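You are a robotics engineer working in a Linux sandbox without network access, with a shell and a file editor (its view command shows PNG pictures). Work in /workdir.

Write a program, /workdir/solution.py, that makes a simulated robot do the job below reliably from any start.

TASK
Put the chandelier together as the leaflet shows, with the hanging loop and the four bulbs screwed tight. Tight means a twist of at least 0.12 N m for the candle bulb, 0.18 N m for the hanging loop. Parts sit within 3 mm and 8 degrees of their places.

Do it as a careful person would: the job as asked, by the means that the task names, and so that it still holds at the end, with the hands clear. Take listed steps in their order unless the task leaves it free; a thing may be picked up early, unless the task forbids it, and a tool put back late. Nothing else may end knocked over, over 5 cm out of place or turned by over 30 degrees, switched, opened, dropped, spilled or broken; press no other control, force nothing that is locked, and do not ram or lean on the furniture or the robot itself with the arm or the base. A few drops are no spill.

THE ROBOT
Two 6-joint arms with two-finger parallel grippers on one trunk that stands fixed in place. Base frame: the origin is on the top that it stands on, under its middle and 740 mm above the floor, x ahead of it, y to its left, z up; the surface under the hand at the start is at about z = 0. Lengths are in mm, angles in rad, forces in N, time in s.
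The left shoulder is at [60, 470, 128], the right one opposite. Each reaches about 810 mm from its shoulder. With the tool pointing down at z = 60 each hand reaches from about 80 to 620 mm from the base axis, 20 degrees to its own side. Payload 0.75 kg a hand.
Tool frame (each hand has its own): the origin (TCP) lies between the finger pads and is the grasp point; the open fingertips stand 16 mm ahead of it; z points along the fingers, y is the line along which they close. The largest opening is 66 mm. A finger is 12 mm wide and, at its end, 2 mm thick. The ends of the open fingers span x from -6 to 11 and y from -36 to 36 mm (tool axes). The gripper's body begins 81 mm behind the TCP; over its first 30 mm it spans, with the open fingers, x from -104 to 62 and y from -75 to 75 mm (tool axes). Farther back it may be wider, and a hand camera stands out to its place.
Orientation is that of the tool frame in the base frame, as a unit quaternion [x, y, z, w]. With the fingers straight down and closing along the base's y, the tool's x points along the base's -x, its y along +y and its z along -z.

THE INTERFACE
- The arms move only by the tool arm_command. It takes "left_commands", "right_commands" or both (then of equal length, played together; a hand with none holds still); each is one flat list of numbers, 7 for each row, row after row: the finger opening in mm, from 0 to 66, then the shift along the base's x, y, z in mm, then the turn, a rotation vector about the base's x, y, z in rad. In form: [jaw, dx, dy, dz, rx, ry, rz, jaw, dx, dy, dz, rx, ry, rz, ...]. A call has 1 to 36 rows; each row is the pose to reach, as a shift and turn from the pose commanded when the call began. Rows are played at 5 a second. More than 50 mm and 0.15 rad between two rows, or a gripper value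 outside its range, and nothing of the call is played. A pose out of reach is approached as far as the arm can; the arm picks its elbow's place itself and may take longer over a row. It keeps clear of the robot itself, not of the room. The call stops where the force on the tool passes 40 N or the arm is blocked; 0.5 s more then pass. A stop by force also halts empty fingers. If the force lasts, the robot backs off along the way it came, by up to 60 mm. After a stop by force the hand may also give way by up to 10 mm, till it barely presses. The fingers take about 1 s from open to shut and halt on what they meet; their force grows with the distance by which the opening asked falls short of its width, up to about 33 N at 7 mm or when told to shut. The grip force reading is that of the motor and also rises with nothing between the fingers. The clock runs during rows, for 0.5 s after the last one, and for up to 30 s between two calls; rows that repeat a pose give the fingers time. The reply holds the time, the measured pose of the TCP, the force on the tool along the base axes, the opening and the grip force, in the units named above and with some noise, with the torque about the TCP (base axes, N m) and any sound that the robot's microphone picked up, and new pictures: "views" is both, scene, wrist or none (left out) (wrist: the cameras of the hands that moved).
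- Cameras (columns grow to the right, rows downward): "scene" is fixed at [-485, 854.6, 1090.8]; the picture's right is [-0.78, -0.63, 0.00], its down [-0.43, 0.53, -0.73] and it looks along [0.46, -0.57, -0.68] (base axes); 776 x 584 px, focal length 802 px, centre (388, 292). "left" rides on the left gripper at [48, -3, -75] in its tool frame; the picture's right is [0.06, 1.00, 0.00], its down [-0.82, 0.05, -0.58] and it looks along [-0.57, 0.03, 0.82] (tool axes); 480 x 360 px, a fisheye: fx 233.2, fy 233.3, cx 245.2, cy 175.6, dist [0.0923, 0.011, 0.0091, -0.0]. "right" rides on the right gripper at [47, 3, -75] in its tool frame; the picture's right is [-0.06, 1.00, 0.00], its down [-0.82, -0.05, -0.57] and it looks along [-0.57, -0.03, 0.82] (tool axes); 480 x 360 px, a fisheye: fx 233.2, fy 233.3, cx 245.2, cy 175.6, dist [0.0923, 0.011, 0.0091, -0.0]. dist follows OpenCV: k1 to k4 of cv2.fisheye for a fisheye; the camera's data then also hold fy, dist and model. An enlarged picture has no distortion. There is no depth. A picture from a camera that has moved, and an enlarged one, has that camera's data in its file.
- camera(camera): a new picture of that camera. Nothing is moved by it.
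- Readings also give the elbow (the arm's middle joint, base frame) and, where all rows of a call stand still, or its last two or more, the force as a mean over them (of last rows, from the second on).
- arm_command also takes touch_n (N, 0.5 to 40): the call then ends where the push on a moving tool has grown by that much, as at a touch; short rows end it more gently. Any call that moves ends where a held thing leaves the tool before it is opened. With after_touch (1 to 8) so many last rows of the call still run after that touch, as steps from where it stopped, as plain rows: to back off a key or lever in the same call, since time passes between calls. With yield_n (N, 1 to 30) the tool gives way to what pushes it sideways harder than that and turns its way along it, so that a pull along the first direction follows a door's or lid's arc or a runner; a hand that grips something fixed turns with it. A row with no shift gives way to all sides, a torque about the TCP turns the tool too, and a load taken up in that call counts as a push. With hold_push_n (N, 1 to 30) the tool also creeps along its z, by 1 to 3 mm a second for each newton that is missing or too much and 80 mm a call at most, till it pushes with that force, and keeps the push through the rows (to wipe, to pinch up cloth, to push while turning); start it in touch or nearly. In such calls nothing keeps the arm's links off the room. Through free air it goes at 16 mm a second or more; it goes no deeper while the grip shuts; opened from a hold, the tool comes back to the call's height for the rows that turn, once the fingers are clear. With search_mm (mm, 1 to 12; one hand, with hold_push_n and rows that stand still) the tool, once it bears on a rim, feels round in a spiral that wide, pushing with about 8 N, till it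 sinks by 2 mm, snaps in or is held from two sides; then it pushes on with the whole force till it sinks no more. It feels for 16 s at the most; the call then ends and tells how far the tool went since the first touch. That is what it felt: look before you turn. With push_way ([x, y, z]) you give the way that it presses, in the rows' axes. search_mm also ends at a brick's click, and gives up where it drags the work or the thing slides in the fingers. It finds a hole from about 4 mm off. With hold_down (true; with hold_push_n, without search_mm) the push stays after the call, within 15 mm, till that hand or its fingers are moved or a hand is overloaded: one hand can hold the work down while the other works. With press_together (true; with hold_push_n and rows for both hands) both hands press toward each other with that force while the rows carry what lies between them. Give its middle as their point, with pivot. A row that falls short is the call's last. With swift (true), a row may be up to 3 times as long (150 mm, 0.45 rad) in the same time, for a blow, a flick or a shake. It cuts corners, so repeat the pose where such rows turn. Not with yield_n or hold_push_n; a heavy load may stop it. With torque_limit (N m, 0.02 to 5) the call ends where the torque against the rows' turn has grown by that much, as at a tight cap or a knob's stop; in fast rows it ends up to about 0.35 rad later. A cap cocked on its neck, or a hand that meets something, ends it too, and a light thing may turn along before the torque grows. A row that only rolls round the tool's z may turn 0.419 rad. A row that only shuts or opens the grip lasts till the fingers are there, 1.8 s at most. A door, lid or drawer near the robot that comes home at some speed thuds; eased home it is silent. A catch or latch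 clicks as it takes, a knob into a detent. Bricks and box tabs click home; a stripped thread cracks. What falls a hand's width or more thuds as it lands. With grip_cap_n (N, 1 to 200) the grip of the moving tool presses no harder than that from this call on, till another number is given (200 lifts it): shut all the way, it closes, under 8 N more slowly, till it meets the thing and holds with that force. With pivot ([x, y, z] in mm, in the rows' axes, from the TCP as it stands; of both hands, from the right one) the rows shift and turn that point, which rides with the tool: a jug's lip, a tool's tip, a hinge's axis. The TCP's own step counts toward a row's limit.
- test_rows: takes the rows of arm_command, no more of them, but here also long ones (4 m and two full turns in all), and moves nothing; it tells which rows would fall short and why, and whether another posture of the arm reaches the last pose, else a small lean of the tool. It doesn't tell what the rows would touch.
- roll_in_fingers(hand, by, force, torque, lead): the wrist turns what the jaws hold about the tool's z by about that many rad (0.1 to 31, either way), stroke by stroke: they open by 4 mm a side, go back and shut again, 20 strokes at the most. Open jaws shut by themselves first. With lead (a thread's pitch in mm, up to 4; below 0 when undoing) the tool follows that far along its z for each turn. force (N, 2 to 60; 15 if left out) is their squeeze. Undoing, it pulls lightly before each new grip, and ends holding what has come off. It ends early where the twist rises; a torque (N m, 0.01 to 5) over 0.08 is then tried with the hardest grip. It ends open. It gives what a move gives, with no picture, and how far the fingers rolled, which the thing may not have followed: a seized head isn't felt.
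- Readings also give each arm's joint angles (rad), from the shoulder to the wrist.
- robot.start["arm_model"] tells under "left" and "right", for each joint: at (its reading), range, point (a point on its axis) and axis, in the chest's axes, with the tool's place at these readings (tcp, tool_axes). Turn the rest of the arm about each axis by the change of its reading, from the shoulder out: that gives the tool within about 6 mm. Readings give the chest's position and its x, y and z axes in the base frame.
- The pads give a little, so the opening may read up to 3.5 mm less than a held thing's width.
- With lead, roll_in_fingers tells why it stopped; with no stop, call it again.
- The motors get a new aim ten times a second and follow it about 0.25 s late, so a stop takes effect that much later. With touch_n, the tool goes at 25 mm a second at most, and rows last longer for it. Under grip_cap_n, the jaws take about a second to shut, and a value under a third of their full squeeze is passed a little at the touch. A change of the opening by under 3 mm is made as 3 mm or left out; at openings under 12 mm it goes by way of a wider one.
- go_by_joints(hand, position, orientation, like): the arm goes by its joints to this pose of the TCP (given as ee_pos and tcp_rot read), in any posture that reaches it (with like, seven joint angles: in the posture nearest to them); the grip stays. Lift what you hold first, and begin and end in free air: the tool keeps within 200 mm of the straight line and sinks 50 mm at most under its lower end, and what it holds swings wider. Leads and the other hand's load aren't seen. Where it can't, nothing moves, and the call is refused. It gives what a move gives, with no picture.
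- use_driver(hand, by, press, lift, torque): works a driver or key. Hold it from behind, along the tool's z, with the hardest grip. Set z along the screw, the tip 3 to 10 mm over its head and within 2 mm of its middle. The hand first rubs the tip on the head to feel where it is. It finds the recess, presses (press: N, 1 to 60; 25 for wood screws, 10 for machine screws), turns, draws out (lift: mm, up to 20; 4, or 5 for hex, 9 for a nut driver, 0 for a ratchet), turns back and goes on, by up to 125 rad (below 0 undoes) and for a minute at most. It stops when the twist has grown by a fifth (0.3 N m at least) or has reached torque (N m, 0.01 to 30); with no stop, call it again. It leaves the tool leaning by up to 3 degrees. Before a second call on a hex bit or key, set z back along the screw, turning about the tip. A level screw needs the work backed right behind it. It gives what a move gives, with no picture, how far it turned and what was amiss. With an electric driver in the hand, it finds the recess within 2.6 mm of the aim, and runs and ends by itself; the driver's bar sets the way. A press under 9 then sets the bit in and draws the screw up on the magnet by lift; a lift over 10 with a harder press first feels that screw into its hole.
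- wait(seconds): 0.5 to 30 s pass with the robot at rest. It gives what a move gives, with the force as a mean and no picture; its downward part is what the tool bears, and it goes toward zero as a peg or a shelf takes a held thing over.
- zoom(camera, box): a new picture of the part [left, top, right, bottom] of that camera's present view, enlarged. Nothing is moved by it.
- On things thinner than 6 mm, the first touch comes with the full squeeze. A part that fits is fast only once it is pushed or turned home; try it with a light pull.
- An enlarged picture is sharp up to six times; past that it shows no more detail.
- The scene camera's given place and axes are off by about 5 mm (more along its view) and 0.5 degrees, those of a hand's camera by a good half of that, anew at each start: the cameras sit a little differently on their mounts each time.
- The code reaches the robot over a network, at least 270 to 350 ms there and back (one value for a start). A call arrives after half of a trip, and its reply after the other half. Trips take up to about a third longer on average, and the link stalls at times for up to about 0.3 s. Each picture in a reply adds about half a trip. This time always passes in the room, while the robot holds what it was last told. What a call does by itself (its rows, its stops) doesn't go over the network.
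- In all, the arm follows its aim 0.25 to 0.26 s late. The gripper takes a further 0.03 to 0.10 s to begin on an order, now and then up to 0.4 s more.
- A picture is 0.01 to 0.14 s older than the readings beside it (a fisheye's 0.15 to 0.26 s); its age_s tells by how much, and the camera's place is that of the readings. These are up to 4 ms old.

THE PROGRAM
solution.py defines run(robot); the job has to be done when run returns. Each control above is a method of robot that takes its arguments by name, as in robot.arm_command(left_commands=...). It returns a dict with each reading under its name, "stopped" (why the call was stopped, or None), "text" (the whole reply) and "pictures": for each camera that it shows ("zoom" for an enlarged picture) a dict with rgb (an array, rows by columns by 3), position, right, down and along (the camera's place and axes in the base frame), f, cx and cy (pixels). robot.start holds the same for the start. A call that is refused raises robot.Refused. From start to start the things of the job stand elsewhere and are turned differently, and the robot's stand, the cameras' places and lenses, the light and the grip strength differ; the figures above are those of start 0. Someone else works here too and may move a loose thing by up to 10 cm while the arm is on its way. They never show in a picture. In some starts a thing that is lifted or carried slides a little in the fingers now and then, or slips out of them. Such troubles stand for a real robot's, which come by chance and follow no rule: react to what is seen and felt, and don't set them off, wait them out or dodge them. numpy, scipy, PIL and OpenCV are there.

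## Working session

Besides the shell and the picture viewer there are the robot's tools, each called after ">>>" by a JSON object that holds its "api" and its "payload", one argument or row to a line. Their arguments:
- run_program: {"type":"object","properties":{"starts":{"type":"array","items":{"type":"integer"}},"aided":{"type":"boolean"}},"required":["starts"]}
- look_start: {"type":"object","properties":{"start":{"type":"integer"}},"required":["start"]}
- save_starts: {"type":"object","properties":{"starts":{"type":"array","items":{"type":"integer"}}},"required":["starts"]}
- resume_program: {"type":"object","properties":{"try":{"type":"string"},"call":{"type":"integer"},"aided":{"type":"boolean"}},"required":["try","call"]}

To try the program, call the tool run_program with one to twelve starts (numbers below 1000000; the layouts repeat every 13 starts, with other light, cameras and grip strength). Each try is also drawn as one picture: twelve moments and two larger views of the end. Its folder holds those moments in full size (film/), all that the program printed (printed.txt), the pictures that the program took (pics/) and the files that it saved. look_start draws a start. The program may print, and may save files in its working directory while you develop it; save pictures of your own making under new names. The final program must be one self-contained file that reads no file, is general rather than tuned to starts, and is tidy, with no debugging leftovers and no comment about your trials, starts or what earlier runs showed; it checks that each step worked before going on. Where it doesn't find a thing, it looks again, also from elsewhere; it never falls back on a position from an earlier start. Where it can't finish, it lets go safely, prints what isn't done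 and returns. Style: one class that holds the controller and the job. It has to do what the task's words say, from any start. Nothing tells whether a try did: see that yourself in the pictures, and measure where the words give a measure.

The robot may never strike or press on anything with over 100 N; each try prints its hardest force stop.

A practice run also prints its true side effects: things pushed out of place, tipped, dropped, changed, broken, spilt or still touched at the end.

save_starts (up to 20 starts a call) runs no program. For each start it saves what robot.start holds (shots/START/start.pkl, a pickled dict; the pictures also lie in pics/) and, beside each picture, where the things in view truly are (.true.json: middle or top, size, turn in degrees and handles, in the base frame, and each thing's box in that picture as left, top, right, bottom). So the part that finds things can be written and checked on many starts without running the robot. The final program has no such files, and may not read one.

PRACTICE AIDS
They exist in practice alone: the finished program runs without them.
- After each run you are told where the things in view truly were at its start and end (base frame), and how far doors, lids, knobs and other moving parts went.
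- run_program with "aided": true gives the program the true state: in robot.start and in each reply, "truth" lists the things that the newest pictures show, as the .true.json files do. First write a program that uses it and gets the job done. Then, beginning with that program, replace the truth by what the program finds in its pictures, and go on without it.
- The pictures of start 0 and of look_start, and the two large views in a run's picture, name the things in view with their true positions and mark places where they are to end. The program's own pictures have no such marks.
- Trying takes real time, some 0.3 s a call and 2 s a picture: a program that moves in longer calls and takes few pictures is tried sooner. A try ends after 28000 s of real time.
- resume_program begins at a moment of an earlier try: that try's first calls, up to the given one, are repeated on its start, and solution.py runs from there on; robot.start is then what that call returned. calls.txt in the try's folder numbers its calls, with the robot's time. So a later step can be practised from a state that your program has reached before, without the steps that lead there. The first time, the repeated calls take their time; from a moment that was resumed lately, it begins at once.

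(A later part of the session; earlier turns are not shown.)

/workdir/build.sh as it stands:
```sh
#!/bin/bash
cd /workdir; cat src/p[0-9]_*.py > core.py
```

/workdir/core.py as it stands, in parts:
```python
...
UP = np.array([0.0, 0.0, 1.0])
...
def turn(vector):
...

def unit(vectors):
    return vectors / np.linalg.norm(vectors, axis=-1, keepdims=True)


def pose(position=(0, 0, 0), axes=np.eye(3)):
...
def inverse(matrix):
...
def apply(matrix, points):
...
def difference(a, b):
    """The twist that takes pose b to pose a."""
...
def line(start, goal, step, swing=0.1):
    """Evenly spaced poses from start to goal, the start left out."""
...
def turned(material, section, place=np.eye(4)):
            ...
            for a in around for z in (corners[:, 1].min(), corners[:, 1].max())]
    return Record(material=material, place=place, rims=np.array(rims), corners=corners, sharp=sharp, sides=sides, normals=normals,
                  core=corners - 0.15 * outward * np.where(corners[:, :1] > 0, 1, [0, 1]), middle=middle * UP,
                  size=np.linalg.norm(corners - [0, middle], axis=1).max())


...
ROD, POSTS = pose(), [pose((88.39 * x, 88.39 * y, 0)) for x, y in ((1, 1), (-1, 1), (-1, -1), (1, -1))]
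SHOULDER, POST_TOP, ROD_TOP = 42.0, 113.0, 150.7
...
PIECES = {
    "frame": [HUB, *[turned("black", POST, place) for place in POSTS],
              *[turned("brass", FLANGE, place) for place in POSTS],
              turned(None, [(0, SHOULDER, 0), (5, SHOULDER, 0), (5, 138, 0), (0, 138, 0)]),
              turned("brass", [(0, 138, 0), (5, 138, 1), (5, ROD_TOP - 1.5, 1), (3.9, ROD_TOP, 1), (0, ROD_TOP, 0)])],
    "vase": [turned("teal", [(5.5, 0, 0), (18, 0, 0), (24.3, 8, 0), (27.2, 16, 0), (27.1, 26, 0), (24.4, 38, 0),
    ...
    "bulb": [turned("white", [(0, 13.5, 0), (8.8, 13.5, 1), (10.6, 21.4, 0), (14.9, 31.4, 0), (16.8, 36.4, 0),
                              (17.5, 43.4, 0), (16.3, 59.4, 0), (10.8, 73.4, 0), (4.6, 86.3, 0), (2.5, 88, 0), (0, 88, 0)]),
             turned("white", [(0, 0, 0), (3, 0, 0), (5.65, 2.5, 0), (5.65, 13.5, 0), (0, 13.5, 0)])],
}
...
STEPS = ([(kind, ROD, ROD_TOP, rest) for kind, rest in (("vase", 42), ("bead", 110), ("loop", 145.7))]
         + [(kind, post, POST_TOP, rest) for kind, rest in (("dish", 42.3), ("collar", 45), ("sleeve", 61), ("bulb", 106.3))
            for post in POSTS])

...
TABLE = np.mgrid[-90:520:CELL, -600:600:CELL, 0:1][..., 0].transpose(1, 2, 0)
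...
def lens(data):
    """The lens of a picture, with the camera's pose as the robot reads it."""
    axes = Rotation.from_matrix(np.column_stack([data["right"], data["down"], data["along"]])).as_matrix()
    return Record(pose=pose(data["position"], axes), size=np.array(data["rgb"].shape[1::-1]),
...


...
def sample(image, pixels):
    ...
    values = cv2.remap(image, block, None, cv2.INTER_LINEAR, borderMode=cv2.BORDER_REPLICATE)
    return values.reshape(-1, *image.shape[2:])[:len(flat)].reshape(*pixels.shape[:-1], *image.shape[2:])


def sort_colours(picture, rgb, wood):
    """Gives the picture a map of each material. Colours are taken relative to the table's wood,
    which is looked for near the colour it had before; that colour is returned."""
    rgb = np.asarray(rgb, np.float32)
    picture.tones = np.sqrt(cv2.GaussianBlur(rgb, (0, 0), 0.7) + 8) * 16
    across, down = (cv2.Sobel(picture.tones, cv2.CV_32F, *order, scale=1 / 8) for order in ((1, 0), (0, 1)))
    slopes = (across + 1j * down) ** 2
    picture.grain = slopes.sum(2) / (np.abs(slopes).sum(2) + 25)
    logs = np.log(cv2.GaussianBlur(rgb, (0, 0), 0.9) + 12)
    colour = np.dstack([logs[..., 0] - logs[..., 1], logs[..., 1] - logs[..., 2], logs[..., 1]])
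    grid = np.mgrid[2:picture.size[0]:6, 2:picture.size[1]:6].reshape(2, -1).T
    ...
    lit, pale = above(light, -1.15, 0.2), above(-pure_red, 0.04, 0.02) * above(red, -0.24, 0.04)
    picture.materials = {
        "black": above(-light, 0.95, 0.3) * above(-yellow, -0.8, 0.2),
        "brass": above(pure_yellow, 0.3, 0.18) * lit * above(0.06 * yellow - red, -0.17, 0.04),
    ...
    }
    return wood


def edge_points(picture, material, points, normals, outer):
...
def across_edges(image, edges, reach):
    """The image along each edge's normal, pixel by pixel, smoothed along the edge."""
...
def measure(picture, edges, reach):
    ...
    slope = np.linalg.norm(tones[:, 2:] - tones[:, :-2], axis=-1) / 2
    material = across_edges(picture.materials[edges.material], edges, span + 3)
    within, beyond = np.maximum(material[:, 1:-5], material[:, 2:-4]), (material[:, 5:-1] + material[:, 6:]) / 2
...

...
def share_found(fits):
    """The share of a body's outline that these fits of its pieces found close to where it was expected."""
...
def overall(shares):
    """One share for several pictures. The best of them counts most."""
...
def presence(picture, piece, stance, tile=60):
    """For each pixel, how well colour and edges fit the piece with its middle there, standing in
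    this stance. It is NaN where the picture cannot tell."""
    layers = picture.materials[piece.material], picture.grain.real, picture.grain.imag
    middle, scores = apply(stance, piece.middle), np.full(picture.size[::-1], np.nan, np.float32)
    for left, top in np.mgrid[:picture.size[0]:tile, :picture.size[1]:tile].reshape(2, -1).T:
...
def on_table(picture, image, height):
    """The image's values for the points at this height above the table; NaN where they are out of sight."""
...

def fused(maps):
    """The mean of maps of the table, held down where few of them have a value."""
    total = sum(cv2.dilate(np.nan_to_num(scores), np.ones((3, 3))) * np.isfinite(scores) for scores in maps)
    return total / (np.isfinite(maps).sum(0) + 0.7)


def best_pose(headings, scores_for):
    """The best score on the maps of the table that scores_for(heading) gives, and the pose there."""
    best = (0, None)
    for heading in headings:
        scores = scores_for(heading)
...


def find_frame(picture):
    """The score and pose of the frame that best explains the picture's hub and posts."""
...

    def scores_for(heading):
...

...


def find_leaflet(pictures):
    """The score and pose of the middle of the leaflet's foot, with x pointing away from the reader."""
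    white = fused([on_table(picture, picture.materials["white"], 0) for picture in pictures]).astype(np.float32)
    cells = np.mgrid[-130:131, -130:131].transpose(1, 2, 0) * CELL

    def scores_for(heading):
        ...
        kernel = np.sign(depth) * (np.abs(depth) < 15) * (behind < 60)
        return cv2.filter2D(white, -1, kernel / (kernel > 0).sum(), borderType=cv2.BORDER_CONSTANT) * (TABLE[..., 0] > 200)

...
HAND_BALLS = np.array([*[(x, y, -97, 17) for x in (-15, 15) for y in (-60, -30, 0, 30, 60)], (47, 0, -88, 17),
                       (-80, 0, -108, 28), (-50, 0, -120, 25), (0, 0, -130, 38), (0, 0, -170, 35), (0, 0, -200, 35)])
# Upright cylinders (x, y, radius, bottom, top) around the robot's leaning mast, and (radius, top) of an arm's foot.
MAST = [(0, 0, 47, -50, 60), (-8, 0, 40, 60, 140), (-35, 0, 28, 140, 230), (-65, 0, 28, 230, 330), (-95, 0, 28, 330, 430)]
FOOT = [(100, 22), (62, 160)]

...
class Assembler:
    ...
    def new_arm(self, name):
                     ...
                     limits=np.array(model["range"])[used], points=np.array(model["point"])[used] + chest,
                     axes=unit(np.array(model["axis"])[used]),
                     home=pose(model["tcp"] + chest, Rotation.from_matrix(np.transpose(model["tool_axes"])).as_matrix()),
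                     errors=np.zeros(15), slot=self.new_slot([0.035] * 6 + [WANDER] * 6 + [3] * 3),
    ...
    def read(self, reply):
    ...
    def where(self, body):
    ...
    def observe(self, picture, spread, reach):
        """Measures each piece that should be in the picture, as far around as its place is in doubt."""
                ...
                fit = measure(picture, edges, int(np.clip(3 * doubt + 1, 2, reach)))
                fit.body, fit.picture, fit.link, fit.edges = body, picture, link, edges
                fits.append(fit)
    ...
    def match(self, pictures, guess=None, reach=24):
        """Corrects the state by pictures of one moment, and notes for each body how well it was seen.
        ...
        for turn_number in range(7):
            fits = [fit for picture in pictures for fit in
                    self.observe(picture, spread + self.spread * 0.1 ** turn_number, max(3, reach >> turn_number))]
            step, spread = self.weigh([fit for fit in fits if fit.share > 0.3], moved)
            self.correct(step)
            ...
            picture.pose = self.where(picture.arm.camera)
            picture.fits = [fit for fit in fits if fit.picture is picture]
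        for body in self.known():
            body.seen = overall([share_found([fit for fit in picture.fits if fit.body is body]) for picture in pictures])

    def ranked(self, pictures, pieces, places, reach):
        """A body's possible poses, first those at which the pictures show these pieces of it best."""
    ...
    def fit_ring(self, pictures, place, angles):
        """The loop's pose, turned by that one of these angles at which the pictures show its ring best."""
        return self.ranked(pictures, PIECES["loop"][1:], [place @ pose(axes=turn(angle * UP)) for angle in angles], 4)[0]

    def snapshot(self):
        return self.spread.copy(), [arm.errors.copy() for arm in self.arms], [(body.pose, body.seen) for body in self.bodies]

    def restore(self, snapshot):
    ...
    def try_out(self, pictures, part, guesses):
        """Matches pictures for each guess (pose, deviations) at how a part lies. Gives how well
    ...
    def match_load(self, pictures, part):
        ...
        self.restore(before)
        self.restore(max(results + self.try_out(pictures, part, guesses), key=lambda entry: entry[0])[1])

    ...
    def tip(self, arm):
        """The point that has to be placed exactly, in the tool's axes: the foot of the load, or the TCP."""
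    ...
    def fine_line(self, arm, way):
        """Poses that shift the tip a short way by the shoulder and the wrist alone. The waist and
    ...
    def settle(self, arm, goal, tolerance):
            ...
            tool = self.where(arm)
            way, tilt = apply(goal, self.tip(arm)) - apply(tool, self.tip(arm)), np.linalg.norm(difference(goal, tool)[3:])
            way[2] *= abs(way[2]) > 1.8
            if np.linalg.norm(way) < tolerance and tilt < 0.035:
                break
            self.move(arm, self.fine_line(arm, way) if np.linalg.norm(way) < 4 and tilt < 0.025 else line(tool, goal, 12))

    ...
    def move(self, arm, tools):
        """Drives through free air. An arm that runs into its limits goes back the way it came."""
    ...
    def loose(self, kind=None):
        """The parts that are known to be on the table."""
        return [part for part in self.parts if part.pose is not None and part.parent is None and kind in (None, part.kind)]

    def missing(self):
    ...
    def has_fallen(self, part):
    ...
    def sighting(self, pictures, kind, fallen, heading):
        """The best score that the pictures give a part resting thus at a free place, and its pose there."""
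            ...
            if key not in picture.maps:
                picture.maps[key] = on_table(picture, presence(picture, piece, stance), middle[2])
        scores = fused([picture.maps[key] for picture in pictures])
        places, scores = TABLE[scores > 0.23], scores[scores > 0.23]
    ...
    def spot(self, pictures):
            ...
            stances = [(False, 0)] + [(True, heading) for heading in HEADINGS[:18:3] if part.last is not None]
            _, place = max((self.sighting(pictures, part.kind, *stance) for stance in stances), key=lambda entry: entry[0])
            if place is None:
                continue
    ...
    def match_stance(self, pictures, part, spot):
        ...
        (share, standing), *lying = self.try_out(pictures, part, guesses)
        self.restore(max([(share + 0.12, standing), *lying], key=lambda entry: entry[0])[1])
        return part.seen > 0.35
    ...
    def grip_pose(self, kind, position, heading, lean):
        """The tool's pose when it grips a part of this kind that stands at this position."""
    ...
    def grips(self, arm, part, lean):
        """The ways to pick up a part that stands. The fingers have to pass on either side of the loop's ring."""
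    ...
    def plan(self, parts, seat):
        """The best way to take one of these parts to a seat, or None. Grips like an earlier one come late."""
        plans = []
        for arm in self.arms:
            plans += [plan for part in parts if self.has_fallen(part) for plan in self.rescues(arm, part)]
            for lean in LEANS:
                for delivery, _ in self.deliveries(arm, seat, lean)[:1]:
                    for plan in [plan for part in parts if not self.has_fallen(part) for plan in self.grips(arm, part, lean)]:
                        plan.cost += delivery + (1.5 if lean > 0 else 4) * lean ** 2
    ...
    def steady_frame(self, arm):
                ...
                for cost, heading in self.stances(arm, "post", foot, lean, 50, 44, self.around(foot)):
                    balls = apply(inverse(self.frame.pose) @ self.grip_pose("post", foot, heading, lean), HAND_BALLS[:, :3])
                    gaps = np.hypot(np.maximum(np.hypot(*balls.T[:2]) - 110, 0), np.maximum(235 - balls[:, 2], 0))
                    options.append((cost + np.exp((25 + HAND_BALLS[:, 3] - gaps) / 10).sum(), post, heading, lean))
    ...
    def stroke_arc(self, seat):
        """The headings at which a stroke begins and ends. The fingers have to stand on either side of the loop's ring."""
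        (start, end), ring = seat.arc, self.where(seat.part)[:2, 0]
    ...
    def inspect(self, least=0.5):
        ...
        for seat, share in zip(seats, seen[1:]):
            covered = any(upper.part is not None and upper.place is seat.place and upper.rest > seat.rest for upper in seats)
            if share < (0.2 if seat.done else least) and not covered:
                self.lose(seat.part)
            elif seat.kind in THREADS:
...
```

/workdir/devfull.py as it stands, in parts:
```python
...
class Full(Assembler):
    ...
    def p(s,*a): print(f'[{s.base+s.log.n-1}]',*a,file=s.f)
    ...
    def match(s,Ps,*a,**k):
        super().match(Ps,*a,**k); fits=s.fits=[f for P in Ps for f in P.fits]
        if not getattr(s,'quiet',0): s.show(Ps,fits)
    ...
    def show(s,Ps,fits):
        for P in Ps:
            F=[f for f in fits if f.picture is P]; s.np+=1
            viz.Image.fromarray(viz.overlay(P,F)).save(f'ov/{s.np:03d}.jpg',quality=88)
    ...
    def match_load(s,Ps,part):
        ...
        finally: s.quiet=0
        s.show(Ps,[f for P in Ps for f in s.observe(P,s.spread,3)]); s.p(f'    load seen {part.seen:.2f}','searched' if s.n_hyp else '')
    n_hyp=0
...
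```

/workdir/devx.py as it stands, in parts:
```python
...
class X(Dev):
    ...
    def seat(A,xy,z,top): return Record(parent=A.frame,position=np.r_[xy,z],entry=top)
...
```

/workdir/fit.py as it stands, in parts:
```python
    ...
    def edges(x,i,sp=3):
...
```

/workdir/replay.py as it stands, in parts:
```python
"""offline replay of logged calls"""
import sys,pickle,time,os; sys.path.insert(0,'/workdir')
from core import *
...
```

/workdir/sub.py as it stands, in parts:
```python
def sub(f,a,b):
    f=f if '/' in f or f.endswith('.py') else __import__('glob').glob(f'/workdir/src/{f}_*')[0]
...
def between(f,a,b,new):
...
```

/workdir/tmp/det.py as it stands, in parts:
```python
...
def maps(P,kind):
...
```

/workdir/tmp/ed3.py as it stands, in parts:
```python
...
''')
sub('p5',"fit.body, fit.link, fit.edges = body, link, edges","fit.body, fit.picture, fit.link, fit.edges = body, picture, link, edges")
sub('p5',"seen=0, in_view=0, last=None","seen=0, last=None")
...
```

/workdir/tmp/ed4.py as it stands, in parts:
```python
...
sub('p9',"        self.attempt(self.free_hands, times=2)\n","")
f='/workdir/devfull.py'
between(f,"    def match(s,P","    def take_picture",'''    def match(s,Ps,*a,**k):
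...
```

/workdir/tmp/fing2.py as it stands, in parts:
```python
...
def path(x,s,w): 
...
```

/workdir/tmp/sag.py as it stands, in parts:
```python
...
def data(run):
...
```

```bash
cd /workdir && cat > tmp/ed12.py <<'EOF'
import sys; sys.path.insert(0,'/workdir')
from sub import *
sub('p2','''rims=np.array(rims), corners=corners, sharp=sharp, sides=sides, normals=normals,
                  core=corners - 0.15 * outward * np.where(corners[:, :1] > 0, 1, [0, 1]), middle=middle * UP,
                  size=''','''rims=np.array(rims), corners=corners, sharp=sharp, sides=sides,
                  normals=normals, core=corners - 0.15 * outward * np.where(corners[:, :1] > 0, 1, [0, 1]),
                  middle=middle * UP, size=''')
sub('p2','(4.6, 86.3, 0), (2.5, 88, 0), (0, 88, 0)]),','(4.6, 86.3, 0), (2.5, 88, 0),\n                              (0, 88, 0)]),')
sub('p2','''         + [(kind, post, POST_TOP, rest) for kind, rest in (("dish", 42.3), ("collar", 45), ("sleeve", 61), ("bulb", 106.3))
            for post in POSTS])''','''         + [(kind, post, POST_TOP, rest)
            for kind, rest in (("dish", 42.3), ("collar", 45), ("sleeve", 61), ("bulb", 106.3)) for post in POSTS])''')
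sub('p3','''        return cv2.filter2D(white, -1, kernel / (kernel > 0).sum(), borderType=cv2.BORDER_CONSTANT) * (TABLE[..., 0] > 200)''',
'''        scores = cv2.filter2D(white, -1, kernel / (kernel > 0).sum(), borderType=cv2.BORDER_CONSTANT)
        return scores * (TABLE[..., 0] > 200)''')
sub('p4','(-65, 0, 28, 230, 330), (-95,','(-65, 0, 28, 230, 330),\n        (-95,')
sub('p5','''home=pose(model["tcp"] + chest, Rotation.from_matrix(np.transpose(model["tool_axes"])).as_matrix()),''','''home=pose(model["tcp"] + chest, squared(np.transpose(model["tool_axes"]))),''')
sub('p5','''                     axes=unit(np.array(model["axis"])[used]),
                     home=''','''                     axes=unit(np.array(model["axis"])[used]),
                     home=''')
sub('p1','''def unit(vectors):''','''def squared(axes):
    """The nearest true rotation to axes that were given with few digits."""
    return Rotation.from_matrix(axes).as_matrix()


def unit(vectors):''')
sub('p3','''Rotation.from_matrix(np.column_stack([data["right"], data["down"], data["along"]])).as_matrix()''','''squared(np.column_stack([data["right"], data["down"], data["along"]]))''')
sub('p5','''            body.seen = overall([share_found([fit for fit in picture.fits if fit.body is body]) for picture in pictures])''',
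'''            body.seen = overall([share_found([fit for fit in picture.fits if fit.body is body])
                                 for picture in pictures])''')
sub('p5','''        return self.ranked(pictures, PIECES["loop"][1:], [place @ pose(axes=turn(angle * UP)) for angle in angles], 4)[0]''',
'''        places = [place @ pose(axes=turn(angle * UP)) for angle in angles]
        return self.ranked(pictures, PIECES["loop"][1:], places, 4)[0]''')
sub('p5','''        return self.spread.copy(), [arm.errors.copy() for arm in self.arms], [(body.pose, body.seen) for body in self.bodies]''',
'''        errors = [arm.errors.copy() for arm in self.arms]
        return self.spread.copy(), errors, [(body.pose, body.seen) for body in self.bodies]''')
sub('p6','''            way, tilt = apply(goal, self.tip(arm)) - apply(tool, self.tip(arm)), np.linalg.norm(difference(goal, tool)[3:])
''','''            way = apply(goal, self.tip(arm)) - apply(tool, self.tip(arm))
            tilt = np.linalg.norm(difference(goal, tool)[3:])
''')
sub('p6','''            self.move(arm, self.fine_line(arm, way) if np.linalg.norm(way) < 4 and tilt < 0.025 else line(tool, goal, 12))''',
'''            near = np.linalg.norm(way) < 4 and tilt < 0.025
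            self.move(arm, self.fine_line(arm, way) if near else line(tool, goal, 12))''')
sub('p7','''        return [part for part in self.parts if part.pose is not None and part.parent is None and kind in (None, part.kind)]''',
'''        return [part for part in self.parts
                if part.pose is not None and part.parent is None and kind in (None, part.kind)]''')
sub('p7','''            _, place = max((self.sighting(pictures, part.kind, *stance) for stance in stances), key=lambda entry: entry[0])
''','''            _, place = best([self.sighting(pictures, part.kind, *stance) for stance in stances])
''')
sub('p7','self.restore(max([(share + 0.12, standing), *lying], key=lambda entry: entry[0])[1])','self.restore(best([(share + 0.12, standing), *lying])[1])')
sub('p5','self.restore(max(results + self.try_out(pictures, part, guesses), key=lambda entry: entry[0])[1])','self.restore(best(results + self.try_out(pictures, part, guesses))[1])')
between('p3','def best_pose(','def find_frame(','''def best(entries):
    """The entry that begins with the highest score."""
    return max(entries, key=lambda entry: entry[0])


def best_pose(headings, scores_for):
    """The best score on the maps of the table that scores_for(heading) gives, and the pose there."""
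    return best((scores.max(), pose(TABLE.reshape(-1, 3)[scores.argmax()], turn(heading * UP)))
                for heading, scores in zip(headings, map(scores_for, headings)))


''')
sub('p8','''        plans = []
        for arm in self.arms:
            plans += [plan for part in parts if self.has_fallen(part)''','''        plans, standing = [], [part for part in parts if not self.has_fallen(part)]
        for arm in self.arms:
            plans += [plan for part in parts if self.has_fallen(part)''')
sub('p8','for plan in [plan for part in parts if not self.has_fallen(part) for plan in self.grips(arm, part, lean)]:','for plan in [plan for part in standing for plan in self.grips(arm, part, lean)]:')
sub('p8','''                    balls = apply(inverse(self.frame.pose) @ self.grip_pose("post", foot, heading, lean), HAND_BALLS[:, :3])
''','''                    tool = inverse(self.frame.pose) @ self.grip_pose("post", foot, heading, lean)
                    balls = apply(tool, HAND_BALLS[:, :3])
''')
sub('p8','''"""The headings at which a stroke begins and ends. The fingers have to stand on either side of the loop's ring."""''',
'''"""The headings at which a stroke begins and ends. The loop's ring has to stand between the fingers."""''')
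sub('p9','''            covered = any(upper.part is not None and upper.place is seat.place and upper.rest > seat.rest for upper in seats)
''','''            covered = any(upper.part is not None and upper.place is seat.place and upper.rest > seat.rest
                          for upper in seats)
''')
EOF
python3 tmp/ed12.py && ./build.sh && python3 -c "import core" && awk 'length>120{print FNR": "$0}' core.py; python3 -m pyflakes core.py; grep -n "key=lambda entry" core.py | cut -c1-150; sed -n 1,40p replay.py
```

```text
513:    return max(entries, key=lambda entry: entry[0])
1115:        route = max(routes, key=lambda entry: entry[:2])[2]
1378:        for plan in sorted(plans, key=lambda entry: entry.cost)[:150]:
1422:        for _, tool in sorted(options, key=lambda entry: entry[0])[:12]:
1584:        _, post, heading, lean = min(options, key=lambda entry: entry[0])
"""offline replay of logged calls"""
import sys,pickle,time,os; sys.path.insert(0,'/workdir')
from core import *
import rd,viz
np.set_printoptions(suppress=True,linewidth=170,precision=2)
NM={'drip dish':'dish','candle collar':'collar','candle sleeve':'sleeve','center vase':'vase','neck bead':'bead','candle bulb':'bulb'}
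class Fake:
    def __init__(s,L):
        s.start=L[0][3]
        for p in s.start['pictures'].values(): p['rgb']=np.zeros((360,480,3),np.uint8)
    def camera(s,**k): return s.r
    zoom=camera
def truth(L):
    out={('bulb',270.,-166.-66*k) for k in range(4)}
    for n,name,kw,r in L:
        for t in r.get('truth') or []: out.add((NM[t['name']],*t['centre'][:2]))
    return sorted(out)
def replay(d,cls=Assembler):
    L=rd.load(d); F=Fake(L); A=cls(F); A.T=truth(L)
    def gen():
        for n,name,kw,r in L[1:]:
            if name in('camera','zoom'):
                for p in r['pictures'].values(): rd.rgb(p)
                F.r=r; yield n,name,[a for a in A.arms if a.name==kw['camera']][0],r
            elif 'left_ee_pos' in r: A.read(r)
    return A,gen()
python3.13: No module named pyflakes
```

```bash
cd /workdir && python3 - <<'EOF'
from sub import *
between('tmp/sol_mix.py',"    if n%3:","    A.p('FAULTS'","""    if n%3:
        A.faults={int(rng.choice([0,0,1,2])):'drop',11+int(rng.integers(4)):'drop',15+int(rng.integers(0,4)):'topple' if n%3==1 else 'drop'}
""")
EOF
cp core.py tmp/core038.py; cp tmp/sol_mix.py solution.py
```

```text
(no output)
```

>>> {"api": "run_program", "payload": {
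  "starts": [170,171,172,173,174,175,176,177,178,179,180,181],
  "aided": true
}}

```text
start 170: the simulator could not run this start; take another

start 171: the program did not end by itself; ended at 177 s after 55 calls; force stops 0; side effects: chand vase is still touched; picture: runs/038_start171/film.png
truly, at the start (base frame, mm): drip dish middle [14.0, 169.0, 9.0], turned -124.0 degrees; candle collar middle [303.0, 212.0, 8.0], turned -51.0 degrees; candle sleeve middle [286.0, -116.0, 25.0], turned -65.0 degrees; drip dish middle [-14.0, 275.0, 9.0], turned -93.0 degrees; candle collar middle [350.0, 281.0, 8.0], turned -86.0 degrees; candle sleeve middle [124.0, -105.0, 25.0], turned -102.0 degrees; drip dish middle [163.0, 186.0, 9.0], turned -89.0 degrees; candle collar middle [243.0, 243.0, 8.0], turned -61.0 degrees; candle sleeve middle [128.0, -327.0, 25.0], turned -80.0 degrees; drip dish middle [165.0, 297.0, 9.0], turned -62.0 degrees; candle collar middle [396.0, 404.0, 8.0], turned -113.0 degrees; candle sleeve middle [192.0, -284.0, 25.0], turned -81.0 degrees; center vase middle [18.0, -109.0, 34.0], turned -106.0 degrees; neck bead middle [76.0, -204.0, 14.0], turned -91.0 degrees; candle bulb middle [270.0, -166.0, 50.0], turned -90.0 degrees; candle bulb middle [270.0, -232.0, 50.0], turned -90.0 degrees
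truly, at the end (base frame, mm): drip dish middle [14.0, 169.0, 9.0], turned -124.0 degrees; candle collar middle [303.0, 212.0, 8.0], turned -51.0 degrees; candle sleeve middle [286.0, -116.0, 25.0], turned -65.0 degrees; drip dish middle [-14.0, 275.0, 9.0], turned -93.0 degrees; candle collar middle [350.0, 281.0, 8.0], turned -86.0 degrees; candle sleeve middle [124.0, -105.0, 25.0], turned -102.0 degrees; drip dish middle [163.0, 186.0, 9.0], turned -89.0 degrees; candle collar middle [243.0, 243.0, 8.0], turned -61.0 degrees; candle sleeve middle [128.0, -327.0, 25.0], turned -80.0 degrees; drip dish middle [165.0, 297.0, 9.0], turned -62.0 degrees; candle collar middle [396.0, 404.0, 8.0], turned -113.0 degrees; candle sleeve middle [192.0, -284.0, 25.0], turned -81.0 degrees; center vase middle [186.0, 29.0, 189.0], turned -86.0 degrees; neck bead middle [76.0, -204.0, 14.0], turned -91.0 degrees; candle bulb middle [270.0, -166.0, 50.0], turned -90.0 degrees; candle bulb middle [270.0, -232.0, 50.0], turned -90.0 degrees

start 172: the simulator could not run this start; take another

start 173: the program ran to its end; ended at 4412 s after 1481 calls; force stops 0; side effects: none; picture: runs/038_start173/film.png
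truly, at the start (base frame, mm): drip dish middle [56.0, 216.0, 9.0], turned -76.0 degrees; candle collar middle [274.0, 168.0, 8.0], turned -90.0 degrees; candle sleeve middle [79.0, -137.0, 25.0], turned -122.0 degrees; drip dish middle [81.0, 316.0, 9.0], turned -65.0 degrees; candle collar middle [270.0, 289.0, 8.0], turned -90.0 degrees; candle sleeve middle [260.0, -111.0, 25.0], turned -62.0 degrees; drip dish middle [183.0, 201.0, 9.0], turned -81.0 degrees; candle collar middle [285.0, 349.0, 8.0], turned -96.0 degrees; candle sleeve middle [73.0, -278.0, 25.0], turned -69.0 degrees; drip dish middle [203.0, 311.0, 9.0], turned -80.0 degrees; candle collar middle [312.0, 454.0, 8.0], turned -63.0 degrees; candle sleeve middle [178.0, -400.0, 25.0], turned -60.0 degrees; center vase middle [8.0, -121.0, 34.0], turned -119.0 degrees; neck bead middle [8.0, -273.0, 14.0], turned -72.0 degrees; candle bulb middle [270.0, -166.0, 50.0], turned -90.0 degrees; candle bulb middle [270.0, -232.0, 50.0], turned -90.0 degrees
truly, at the end (base frame, mm): drip dish middle [95.0, 118.0, 51.0], turned 6.0 degrees; candle collar middle [272.0, -57.0, 53.0], turned -107.0 degrees; candle sleeve middle [272.0, -57.0, 86.0], turned -20.0 degrees; drip dish middle [273.0, -58.0, 51.0], turned 81.0 degrees; candle collar middle [95.0, 118.0, 53.0], turned 21.0 degrees; candle sleeve middle [97.0, -58.0, 86.0], turned -135.0 degrees; drip dish middle [271.0, 118.0, 51.0], turned 17.0 degrees; candle collar middle [96.0, -59.0, 53.0], turned 155.0 degrees; candle sleeve middle [271.0, 119.0, 86.0], turned -152.0 degrees; drip dish middle [96.0, -58.0, 51.0], turned -50.0 degrees; candle collar middle [272.0, 119.0, 53.0], turned -59.0 degrees; candle sleeve middle [95.0,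 117.0, 86.0], turned -134.0 degrees; center vase middle [183.0, 30.0, 76.0], turned -78.0 degrees; neck bead middle [183.0, 30.0, 124.0], turned -104.0 degrees; candle bulb middle [96.0, -59.0, 142.0], turned -173.0 degrees; candle bulb middle [273.0, -58.0, 142.0], turned 54.0 degrees
Setback: dropped.
Setback: dropped.
Setback: dropped.
Setback: the bulb is not where it was expected.
Setback: the bulb is not where it was expected.
Setback: the bulb is not where it was expected.
Setback: the bulb or its seat is not where it was expected.
The chandelier is put together.

start 174: the program ran to its end; ended at 3049 s after 1045 calls; force stops 0; side effects: none; picture: runs/038_start174/film.png
truly, at the start (base frame, mm): drip dish middle [58.0, 203.0, 9.0], turned -76.0 degrees; candle collar middle [241.0, 234.0, 8.0], turned -119.0 degrees; candle sleeve middle [200.0, -154.0, 25.0], turned -104.0 degrees; drip dish middle [42.0, 301.0, 9.0], turned -100.0 degrees; candle collar middle [288.0, 291.0, 8.0], turned -91.0 degrees; candle sleeve middle [201.0, -256.0, 25.0], turned -87.0 degrees; drip dish middle [141.0, 189.0, 9.0], turned -101.0 degrees; candle collar middle [218.0, 328.0, 8.0], turned -81.0 degrees; candle sleeve middle [90.0, -242.0, 25.0], turned -101.0 degrees; drip dish middle [154.0, 350.0, 9.0], turned -85.0 degrees; candle collar middle [263.0, 411.0, 8.0], turned -60.0 degrees; candle sleeve middle [157.0, -256.0, 25.0], turned -92.0 degrees; center vase middle [34.0, -149.0, 34.0], turned -62.0 degrees; neck bead middle [107.0, -126.0, 14.0], turned -90.0 degrees; candle bulb middle [270.0, -166.0, 50.0], turned -90.0 degrees; candle bulb middle [270.0, -232.0, 50.0], turned -90.0 degrees
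truly, at the end (base frame, mm): drip dish middle [287.0, 103.0, 51.0], turned -44.0 degrees; candle collar middle [114.0, 129.0, 53.0], turned -40.0 degrees; candle sleeve middle [287.0, 103.0, 86.0], turned -109.0 degrees; drip dish middle [86.0, -45.0, 51.0], turned 59.0 degrees; candle collar middle [288.0, 103.0, 53.0], turned -87.0 degrees; candle sleeve middle [262.0, -71.0, 86.0], turned -42.0 degrees; drip dish middle [113.0, 129.0, 51.0], turned -62.0 degrees; candle collar middle [86.0, -45.0, 53.0], turned 58.0 degrees; candle sleeve middle [112.0, 129.0, 86.0], turned -36.0 degrees; drip dish middle [261.0, -72.0, 51.0], turned 48.0 degrees; candle collar middle [261.0, -72.0, 53.0], turned 4.0 degrees; candle sleeve middle [87.0, -45.0, 86.0], turned -98.0 degrees; center vase middle [187.0, 28.0, 76.0], turned -39.0 degrees; neck bead middle [188.0, 29.0, 124.0], turned -128.0 degrees; candle bulb middle [261.0, -72.0, 142.0], turned -101.0 degrees; candle bulb middle [86.0, -45.0, 142.0], turned -165.0 degrees
Setback: the collar is not where it was expected.
The chandelier is put together.

start 175: the program ran to its end; ended at 3326 s after 1166 calls; force stops 0; side effects: none; picture: runs/038_start175/film.png
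truly, at the start (base frame, mm): drip dish middle [-1.0, 152.0, 9.0], turned -95.0 degrees; candle collar middle [222.0, 189.0, 8.0], turned -94.0 degrees; candle sleeve middle [228.0, -110.0, 25.0], turned -87.0 degrees; drip dish middle [45.0, 309.0, 9.0], turned -79.0 degrees; candle collar middle [290.0, 205.0, 8.0], turned -59.0 degrees; candle sleeve middle [108.0, -238.0, 25.0], turned -87.0 degrees; drip dish middle [151.0, 181.0, 9.0], turned -84.0 degrees; candle collar middle [204.0, 298.0, 8.0], turned -90.0 degrees; candle sleeve middle [180.0, -301.0, 25.0], turned -106.0 degrees; drip dish middle [189.0, 369.0, 9.0], turned -100.0 degrees; candle collar middle [268.0, 330.0, 8.0], turned -81.0 degrees; candle sleeve middle [94.0, -333.0, 25.0], turned -26.0 degrees; center vase middle [81.0, -160.0, 34.0], turned -75.0 degrees; neck bead middle [73.0, -290.0, 14.0], turned -127.0 degrees; candle bulb middle [270.0, -166.0, 50.0], turned -90.0 degrees; candle bulb middle [270.0, -232.0, 50.0], turned -90.0 degrees
truly, at the end (base frame, mm): drip dish middle [286.0, 106.0, 51.0], turned -23.0 degrees; candle collar middle [86.0, -44.0, 53.0], turned 132.0 degrees; candle sleeve middle [86.0, -43.0, 86.0], turned 29.0 degrees; drip dish middle [260.0, -68.0, 51.0], turned 84.0 degrees; candle collar middle [260.0, -69.0, 53.0], turned -71.0 degrees; candle sleeve middle [111.0, 131.0, 86.0], turned -20.0 degrees; drip dish middle [111.0, 132.0, 51.0], turned 22.0 degrees; candle collar middle [112.0, 132.0, 53.0], turned -53.0 degrees; candle sleeve middle [260.0, -68.0, 86.0], turned -23.0 degrees; drip dish middle [86.0, -42.0, 51.0], turned -9.0 degrees; candle collar middle [286.0, 106.0, 53.0], turned -76.0 degrees; candle sleeve middle [286.0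, 106.0, 86.0], turned 28.0 degrees; center vase middle [187.0, 32.0, 76.0], turned -105.0 degrees; neck bead middle [186.0, 33.0, 124.0], turned -103.0 degrees; candle bulb middle [286.0, 106.0, 142.0], turned -44.0 degrees; candle bulb middle [261.0, -69.0, 142.0], turned 147.0 degrees
Setback: dropped.
Setback: dropped.
Setback: toppled.
The chandelier is put together.

start 176: the program ran to its end; ended at 2518 s after 842 calls; force stops 0; side effects: none; picture: runs/038_start176/film.png
truly, at the start (base frame, mm): drip dish middle [19.0, 218.0, 9.0], turned -80.0 degrees; candle collar middle [306.0, 172.0, 8.0], turned -81.0 degrees; candle sleeve middle [124.0, -172.0, 25.0], turned -76.0 degrees; drip dish middle [14.0, 326.0, 9.0], turned -69.0 degrees; candle collar middle [243.0, 278.0, 8.0], turned -60.0 degrees; candle sleeve middle [187.0, -106.0, 25.0], turned -102.0 degrees; drip dish middle [137.0, 228.0, 9.0], turned -84.0 degrees; candle collar middle [314.0, 349.0, 8.0], turned -116.0 degrees; candle sleeve middle [105.0, -242.0, 25.0], turned -89.0 degrees; drip dish middle [166.0, 347.0, 9.0], turned -89.0 degrees; candle collar middle [190.0, 432.0, 8.0], turned -128.0 degrees; candle sleeve middle [189.0, -355.0, 25.0], turned -118.0 degrees; center vase middle [60.0, -166.0, 34.0], turned -86.0 degrees; neck bead middle [11.0, -246.0, 14.0], turned -59.0 degrees; candle bulb middle [270.0, -166.0, 50.0], turned -90.0 degrees; candle bulb middle [270.0, -232.0, 50.0], turned -90.0 degrees
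truly, at the end (base frame, mm): drip dish middle [267.0, 122.0, 51.0], turned 43.0 degrees; candle collar middle [100.0, -64.0, 53.0], turned -80.0 degrees; candle sleeve middle [91.0, 113.0, 86.0], turned -76.0 degrees; drip dish middle [278.0, -54.0, 51.0], turned 122.0 degrees; candle collar middle [92.0, 114.0, 53.0], turned -17.0 degrees; candle sleeve middle [268.0, 122.0, 86.0], turned -51.0 degrees; drip dish middle [91.0, 114.0, 51.0], turned 140.0 degrees; candle collar middle [268.0, 123.0, 53.0], turned -96.0 degrees; candle sleeve middle [100.0, -62.0, 86.0], turned -162.0 degrees; drip dish middle [100.0, -64.0, 51.0], turned -45.0 degrees; candle collar middle [277.0, -54.0, 53.0], turned -40.0 degrees; candle sleeve middle [220.0, -330.0, 12.0], turned -49.0 degrees; center vase middle [185.0, 30.0, 76.0], turned 6.0 degrees; neck bead middle [185.0, 30.0, 124.0], turned -7.0 degrees; candle bulb middle [270.0, -166.0, 50.0], turned -90.0 degrees; candle bulb middle [270.0, -232.0, 50.0], turned -90.0 degrees
Setback: dropped.
Setback: dropped.
Setback: no sleeve can be taken to its seat.
Setback: no sleeve can be taken to its seat.
Setback: no sleeve can be taken to its seat.
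Setback: no sleeve can be taken to its seat.
Setback: no sleeve can be taken to its seat.
Setback: no sleeve can be taken to its seat.
Setback: no sleeve can be taken to its seat.
Setback: no sleeve can be taken to its seat.
Setback: no sleeve can be taken to its seat.
Giving up: the step for the sleeve keeps failing.
Not done: sleeve, bulb, bulb, bulb, bulb.

start 177: the simulator could not run this start; take another

start 178: the program ran to its end; ended at 3405 s after 1128 calls; force stops 0; side effects: none; picture: runs/038_start178/film.png
truly, at the start (base frame, mm): drip dish middle [10.0, 116.0, 9.0], turned -95.0 degrees; candle collar middle [250.0, 192.0, 8.0], turned -120.0 degrees; candle sleeve middle [133.0, -180.0, 25.0], turned -72.0 degrees; drip dish middle [45.0, 327.0, 9.0], turned -71.0 degrees; candle collar middle [232.0, 300.0, 8.0], turned -80.0 degrees; candle sleeve middle [155.0, -129.0, 25.0], turned -120.0 degrees; drip dish middle [123.0, 192.0, 9.0], turned -105.0 degrees; candle collar middle [337.0, 317.0, 8.0], turned -98.0 degrees; candle sleeve middle [116.0, -274.0, 25.0], turned -107.0 degrees; drip dish middle [152.0, 304.0, 9.0], turned -83.0 degrees; candle collar middle [184.0, 447.0, 8.0], turned -100.0 degrees; candle sleeve middle [217.0, -344.0, 25.0], turned -106.0 degrees; center vase middle [64.0, -161.0, 34.0], turned -111.0 degrees; neck bead middle [42.0, -281.0, 14.0], turned -113.0 degrees; candle bulb middle [270.0, -166.0, 50.0], turned -90.0 degrees; candle bulb middle [270.0, -232.0, 50.0], turned -90.0 degrees
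truly, at the end (base frame, mm): drip dish middle [102.0, 122.0, 51.0], turned -79.0 degrees; candle collar middle [93.0, -54.0, 53.0], turned 136.0 degrees; candle sleeve middle [278.0, 113.0, 86.0], turned -54.0 degrees; drip dish middle [270.0, -62.0, 51.0], turned 107.0 degrees; candle collar middle [103.0, 122.0, 53.0], turned -48.0 degrees; candle sleeve middle [103.0, 122.0, 86.0], turned -154.0 degrees; drip dish middle [279.0, 113.0, 51.0], turned -20.0 degrees; candle collar middle [279.0, 113.0, 53.0], turned -69.0 degrees; candle sleeve middle [94.0, -54.0, 86.0], turned -170.0 degrees; drip dish middle [93.0, -54.0, 51.0], turned -56.0 degrees; candle collar middle [270.0, -62.0, 53.0], turned -3.0 degrees; candle sleeve middle [270.0, -62.0, 86.0], turned -90.0 degrees; center vase middle [187.0, 30.0, 76.0], turned -54.0 degrees; neck bead middle [186.0, 30.0, 124.0], turned -36.0 degrees; candle bulb middle [93.0, -54.0, 142.0], turned -112.0 degrees; candle bulb middle [102.0, 123.0, 142.0], turned -114.0 degrees
Setback: dropped.
Setback: dropped.
Setback: toppled.
Setback: the bulb is not where it was expected.
The chandelier is put together.

start 179: the program ran to its end; ended at 3245 s after 1122 calls; force stops 0; side effects: none; picture: runs/038_start179/film.png
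truly, at the start (base frame, mm): drip dish middle [45.0, 194.0, 9.0], turned -121.0 degrees; candle collar middle [298.0, 184.0, 8.0], turned -111.0 degrees; candle sleeve middle [215.0, -147.0, 25.0], turned -90.0 degrees; drip dish middle [77.0, 281.0, 9.0], turned -84.0 degrees; candle collar middle [365.0, 278.0, 8.0], turned -89.0 degrees; candle sleeve middle [169.0, -142.0, 25.0], turned -59.0 degrees; drip dish middle [171.0, 214.0, 9.0], turned -88.0 degrees; candle collar middle [263.0, 278.0, 8.0], turned -96.0 degrees; candle sleeve middle [203.0, -211.0, 25.0], turned -78.0 degrees; drip dish middle [171.0, 368.0, 9.0], turned -62.0 degrees; candle collar middle [246.0, 369.0, 8.0], turned -67.0 degrees; candle sleeve middle [130.0, -284.0, 25.0], turned -126.0 degrees; center vase middle [100.0, -149.0, 34.0], turned -83.0 degrees; neck bead middle [73.0, -218.0, 14.0], turned -71.0 degrees; candle bulb middle [270.0, -166.0, 50.0], turned -90.0 degrees; candle bulb middle [270.0, -232.0, 50.0], turned -90.0 degrees
truly, at the end (base frame, mm): drip dish middle [100.0, 122.0, 51.0], turned -52.0 degrees; candle collar middle [271.0, -62.0, 53.0], turned -82.0 degrees; candle sleeve middle [271.0, -61.0, 86.0], turned -25.0 degrees; drip dish middle [94.0, -55.0, 51.0], turned 84.0 degrees; candle collar middle [277.0, 115.0, 53.0], turned -41.0 degrees; candle sleeve middle [101.0, 121.0, 86.0], turned -17.0 degrees; drip dish middle [277.0, 115.0, 51.0], turned 11.0 degrees; candle collar middle [101.0, 122.0, 53.0], turned -57.0 degrees; candle sleeve middle [94.0, -55.0, 86.0], turned -69.0 degrees; drip dish middle [271.0, -61.0, 51.0], turned 55.0 degrees; candle collar middle [94.0, -55.0, 53.0], turned 62.0 degrees; candle sleeve middle [277.0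, 115.0, 86.0], turned -17.0 degrees; center vase middle [187.0, 30.0, 76.0], turned -56.0 degrees; neck bead middle [186.0, 30.0, 124.0], turned -153.0 degrees; candle bulb middle [271.0, -61.0, 142.0], turned -99.0 degrees; candle bulb middle [95.0, -55.0, 142.0], turned -165.0 degrees
Setback: dropped.
Setback: dropped.
Setback: dropped.
The chandelier is put together.

start 180: the simulator could not run this start; take another

start 181: the simulator could not run this start; take another
```

```bash
cd /workdir; cp tmp/core034.py solution.py; ls -d runs/038*; for s in 170 171 172 177 180 181; do echo "== $s"; ls runs/038_start$s 2>/dev/null | tr '\n' ' '; tail -3 runs/038_start$s/dev.txt 2>/dev/null | cut -c1-200; tail -3 runs/038_start$s/printed.txt 2>/dev/null; tail -2 runs/038_start$s/calls.txt 2>/dev/null | cut -c1-200; done; free -m; df -h /workdir /tmp | cat; du -sh runs; dmesg 2>/dev/null | tail -5; cat /sys/fs/cgroup/memory.max /sys/fs/cgroup/memory.events /sys/fs/cgroup/memory.peak 2>/dev/null
```

```text
runs/038_start170
runs/038_start171
runs/038_start172
runs/038_start173
runs/038_start174
runs/038_start175
runs/038_start176
runs/038_start177
runs/038_start178
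runs/038_start179
runs/038_start180
runs/038_start181
== 170
dev.txt log.pkl ov pics printed.txt solution.py st [49]    settle 0.8 n 5 err [0.1 0.2 0.4] 0.008
[51]  picked held [ 2.3  0.  10.2] lean 0.30 w 54.2 f 22.0
[54]   watch True left [-172.   143.5  114. ]
== 171
calls.txt dev.txt film film.png log.pkl ov pics printed.txt solution.py st [52]     load seen 0.55 searched
[52]    look True vase at [  0.8   0.4 172.1] tilt [-0.2  0.1] held [ 3.4 -0.   9.5] lean 0.31 w 55.0 f 22.7 frame [186.7  31.5] -0.2 F [1.3, 4.7, 0.6]
[54]    settle 1.0 n 2 err [ 0.2 -0.7 -1.4] 0.005
54 176.2 s arm_command
55 176.6 s zoom
== 172
dev.txt log.pkl ov pics printed.txt solution.py st [770]     pic 259 l frame:0.66 bulb:1.00 bulb:0.73 bulb:0.00 vase:1.00 dish:0.66 dish:0.66 collar:0.37 collar:0.58 sleeve:0.74
[772]     pic 260 l frame:0.76 bulb:0.80 bulb:0.58 bulb:0.44 vase:0.83 dish:0.80 dish:0.49 dish:0.72 loop:0.95 bead:1.00 collar:0.55 collar:0.60 sleeve:0.65 sleeve:0.81
[774]     pic 261 l frame:0.74 dish:0.57 dish:0.37 dish:0.86 collar:0.68 collar:0.47 sleeve:0.77 sleeve:0.80
Setback: dropped.
Setback: dropped.
== 177
dev.txt log.pkl ov pics printed.txt solution.py st [46]    settle 0.8 n 2 err [0.6 0.6 1. ] 0.015
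[48]  picked held [ 2.4  0.  10.7] lean 0.40 w 54.6 f 26.5
[51]   watch True left [ 68.5 211.4 112.1]
== 180
dev.txt log.pkl ov pics printed.txt solution.py st [55]     load seen 0.65 searched
[55]    look True vase at [  0.3   0.9 155.5] tilt [ 0.2 -0.3] held [ 2.3  0.4 11. ] lean 0.30 w 53.4 f 22.2 frame [186.1  29.8] 0.1 F [1.8, 7.9, 1.2]
[57]    settle 0.6 n 2 err [ 0.1 -0.1 -0.8] 0.007
== 181
dev.txt log.pkl ov pics printed.txt solution.py st [44]    settle 0.8 n 0 err [ 0.2 -0.  -1.4] 0.004
[46]  picked held [2.8 0.  8.9] lean 0.30 w 55.1 f 25.2
[49]   watch True left [-173.   139.4  114.8]
               total        used        free      shared  buff/cache   available
Mem:            3984         383        3574          13         300        3601
Swap:              0           0           0
Filesystem      Size  Used Avail Use% Mounted on
/dev/vda        252G   14G   68G  17% /
/dev/vda        252G   14G   68G  17% /
9.2G	runs
```

```bash
cd /workdir && cat > tmp/ed13.py <<'EOF'
import sys; sys.path.insert(0,'/workdir')
from sub import *
sub('p3','''    return values.reshape(-1, *image.shape[2:])[:len(flat)].reshape(*pixels.shape[:-1], *image.shape[2:])
''','''    values = values.reshape(-1, *image.shape[2:])[:len(flat)].astype(np.float32)
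    return values.reshape(*pixels.shape[:-1], *image.shape[2:])
''')
sub('p3','''    """Gives the picture a map of each material. Colours are taken relative to the table's wood,
    which is looked for near the colour it had before; that colour is returned."""''','''    """Gives the picture a map of each material, from 0 to 255. Colours are taken relative to the
    table's wood, which is looked for near the colour it had before; that colour is returned."""''')
sub('p3','''    across, down = (cv2.Sobel(picture.tones, cv2.CV_32F, *order, scale=1 / 8) for order in ((1, 0), (0, 1)))
    slopes = (across + 1j * down) ** 2
    picture.grain = slopes.sum(2) / (np.abs(slopes).sum(2) + 25)
''','')
sub('p3','    picture.materials = {\n','    materials = {\n')
sub('p3','''    }
    return wood
''','''    }
    picture.materials = {name: np.uint8(255 * share + 0.5) for name, share in materials.items()}
    return wood
''')
sub('p3','across_edges(picture.materials[edges.material], edges, span + 3)','across_edges(picture.materials[edges.material], edges, span + 3) / 255')
sub('p3','''    layers = picture.materials[piece.material], picture.grain.real, picture.grain.imag
''','''    across, down = (cv2.Sobel(picture.tones, cv2.CV_32F, *order, scale=1 / 8) for order in ((1, 0), (0, 1)))
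    slopes = (across + 1j * down) ** 2
    slopes = slopes.sum(2) / (np.abs(slopes).sum(2) + 25)
    layers = picture.materials[piece.material] / np.float32(255), slopes.real, slopes.imag
''')
sub('p3','''    white = fused([on_table(picture, picture.materials["white"], 0) for picture in pictures]).astype(np.float32)
''','''    white = fused(on_table(picture, picture.materials["white"], 0) for picture in pictures) / 255
''')
between('p3','def fused(','def best(','''def fused(maps):
    """The mean of maps of the table, held down where few of them have a value."""
    total, count = np.zeros((2, *TABLE.shape[:2]), np.float32)
    for scores in maps:
        total += cv2.dilate(np.nan_to_num(np.float32(scores)), np.ones((3, 3))) * np.isfinite(scores)
        count += np.isfinite(scores)
    return total / (count + 0.7)


''')
sub('p7','picture.maps[key] = on_table(picture, presence(picture, piece, stance), middle[2])','picture.maps[key] = np.float16(on_table(picture, presence(picture, piece, stance), middle[2]))')
sub('p7','fused([picture.maps[key] for picture in pictures])','fused(picture.maps[key] for picture in pictures)')
sub('p5','fit.body, fit.picture, fit.link, fit.edges = body, picture, link, edges','fit.body, fit.link, fit.edges = body, link, edges')
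sub('p5','''            fits = [fit for picture in pictures for fit in
                    self.observe(picture, spread + self.spread * 0.1 ** turn_number, max(3, reach >> turn_number))]
''','''            doubt = spread + self.spread * 0.1 ** turn_number
            for picture in pictures:
                picture.fits = self.observe(picture, doubt, max(3, reach >> turn_number))
            fits = [fit for picture in pictures for fit in picture.fits]
''')
sub('p5','''            picture.fits = [fit for fit in fits if fit.picture is picture]
''','')
s=open('/workdir/devfull.py').read()
s=s.replace("super().match(Ps,*a,**k); fits=s.fits=[f for P in Ps for f in P.fits]","super().match(Ps,*a,**k); fits=[P.fits for P in Ps]")
s=s.replace("""        for P in Ps:
            F=[f for f in fits if f.picture is P]; s.np+=1""","""        for P,F in zip(Ps,fits):
            s.np+=1""")
s=s.replace("[f for P in Ps for f in s.observe(P,s.spread,3)]","[s.observe(P,s.spread,3) for P in Ps]")
open('/workdir/devfull.py','w').write(s)
EOF
python3 tmp/ed13.py && ./build.sh && grep -n "grain\|materials\|\.picture" viz.py core.py | cut -c1-140; python3 tmp/rerun.py core.py 038_start174 125
```

```text
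viz.py:12:def mats(P): return np.clip(sum(P.materials[k][...,None]*c for k,c in MC.items()),0,255).astype(np.uint8)
core.py:356:    materials = {
core.py:365:    picture.materials = {name: np.uint8(255 * share + 0.5) for name, share in materials.items()}
core.py:415:    material = across_edges(picture.materials[edges.material], edges, span + 3) / 255
core.py:469:    layers = picture.materials[piece.material] / np.float32(255), slopes.real, slopes.imag
core.py:487:        grain = (edges.normals @ [1, 1j]) ** 2 * weights / weights.sum()
core.py:489:        for layer, offset, values in ((0, -depth, inward), (0, depth, -inward), (1, 0, grain.real), (2, 0, grain.imag)):
core.py:542:    white = fused(on_table(picture, picture.materials["white"], 0) for picture in pictures) / 255
1 118 MB | 10 146 MB | 20 165 MB | differs at 26 0.10273617656811496
36 190 MB | 37 187 MB | 45 187 MB | 55 191 MB | 80 191 MB | 120 191 MB | 
peak 239 MB cpu 31
```

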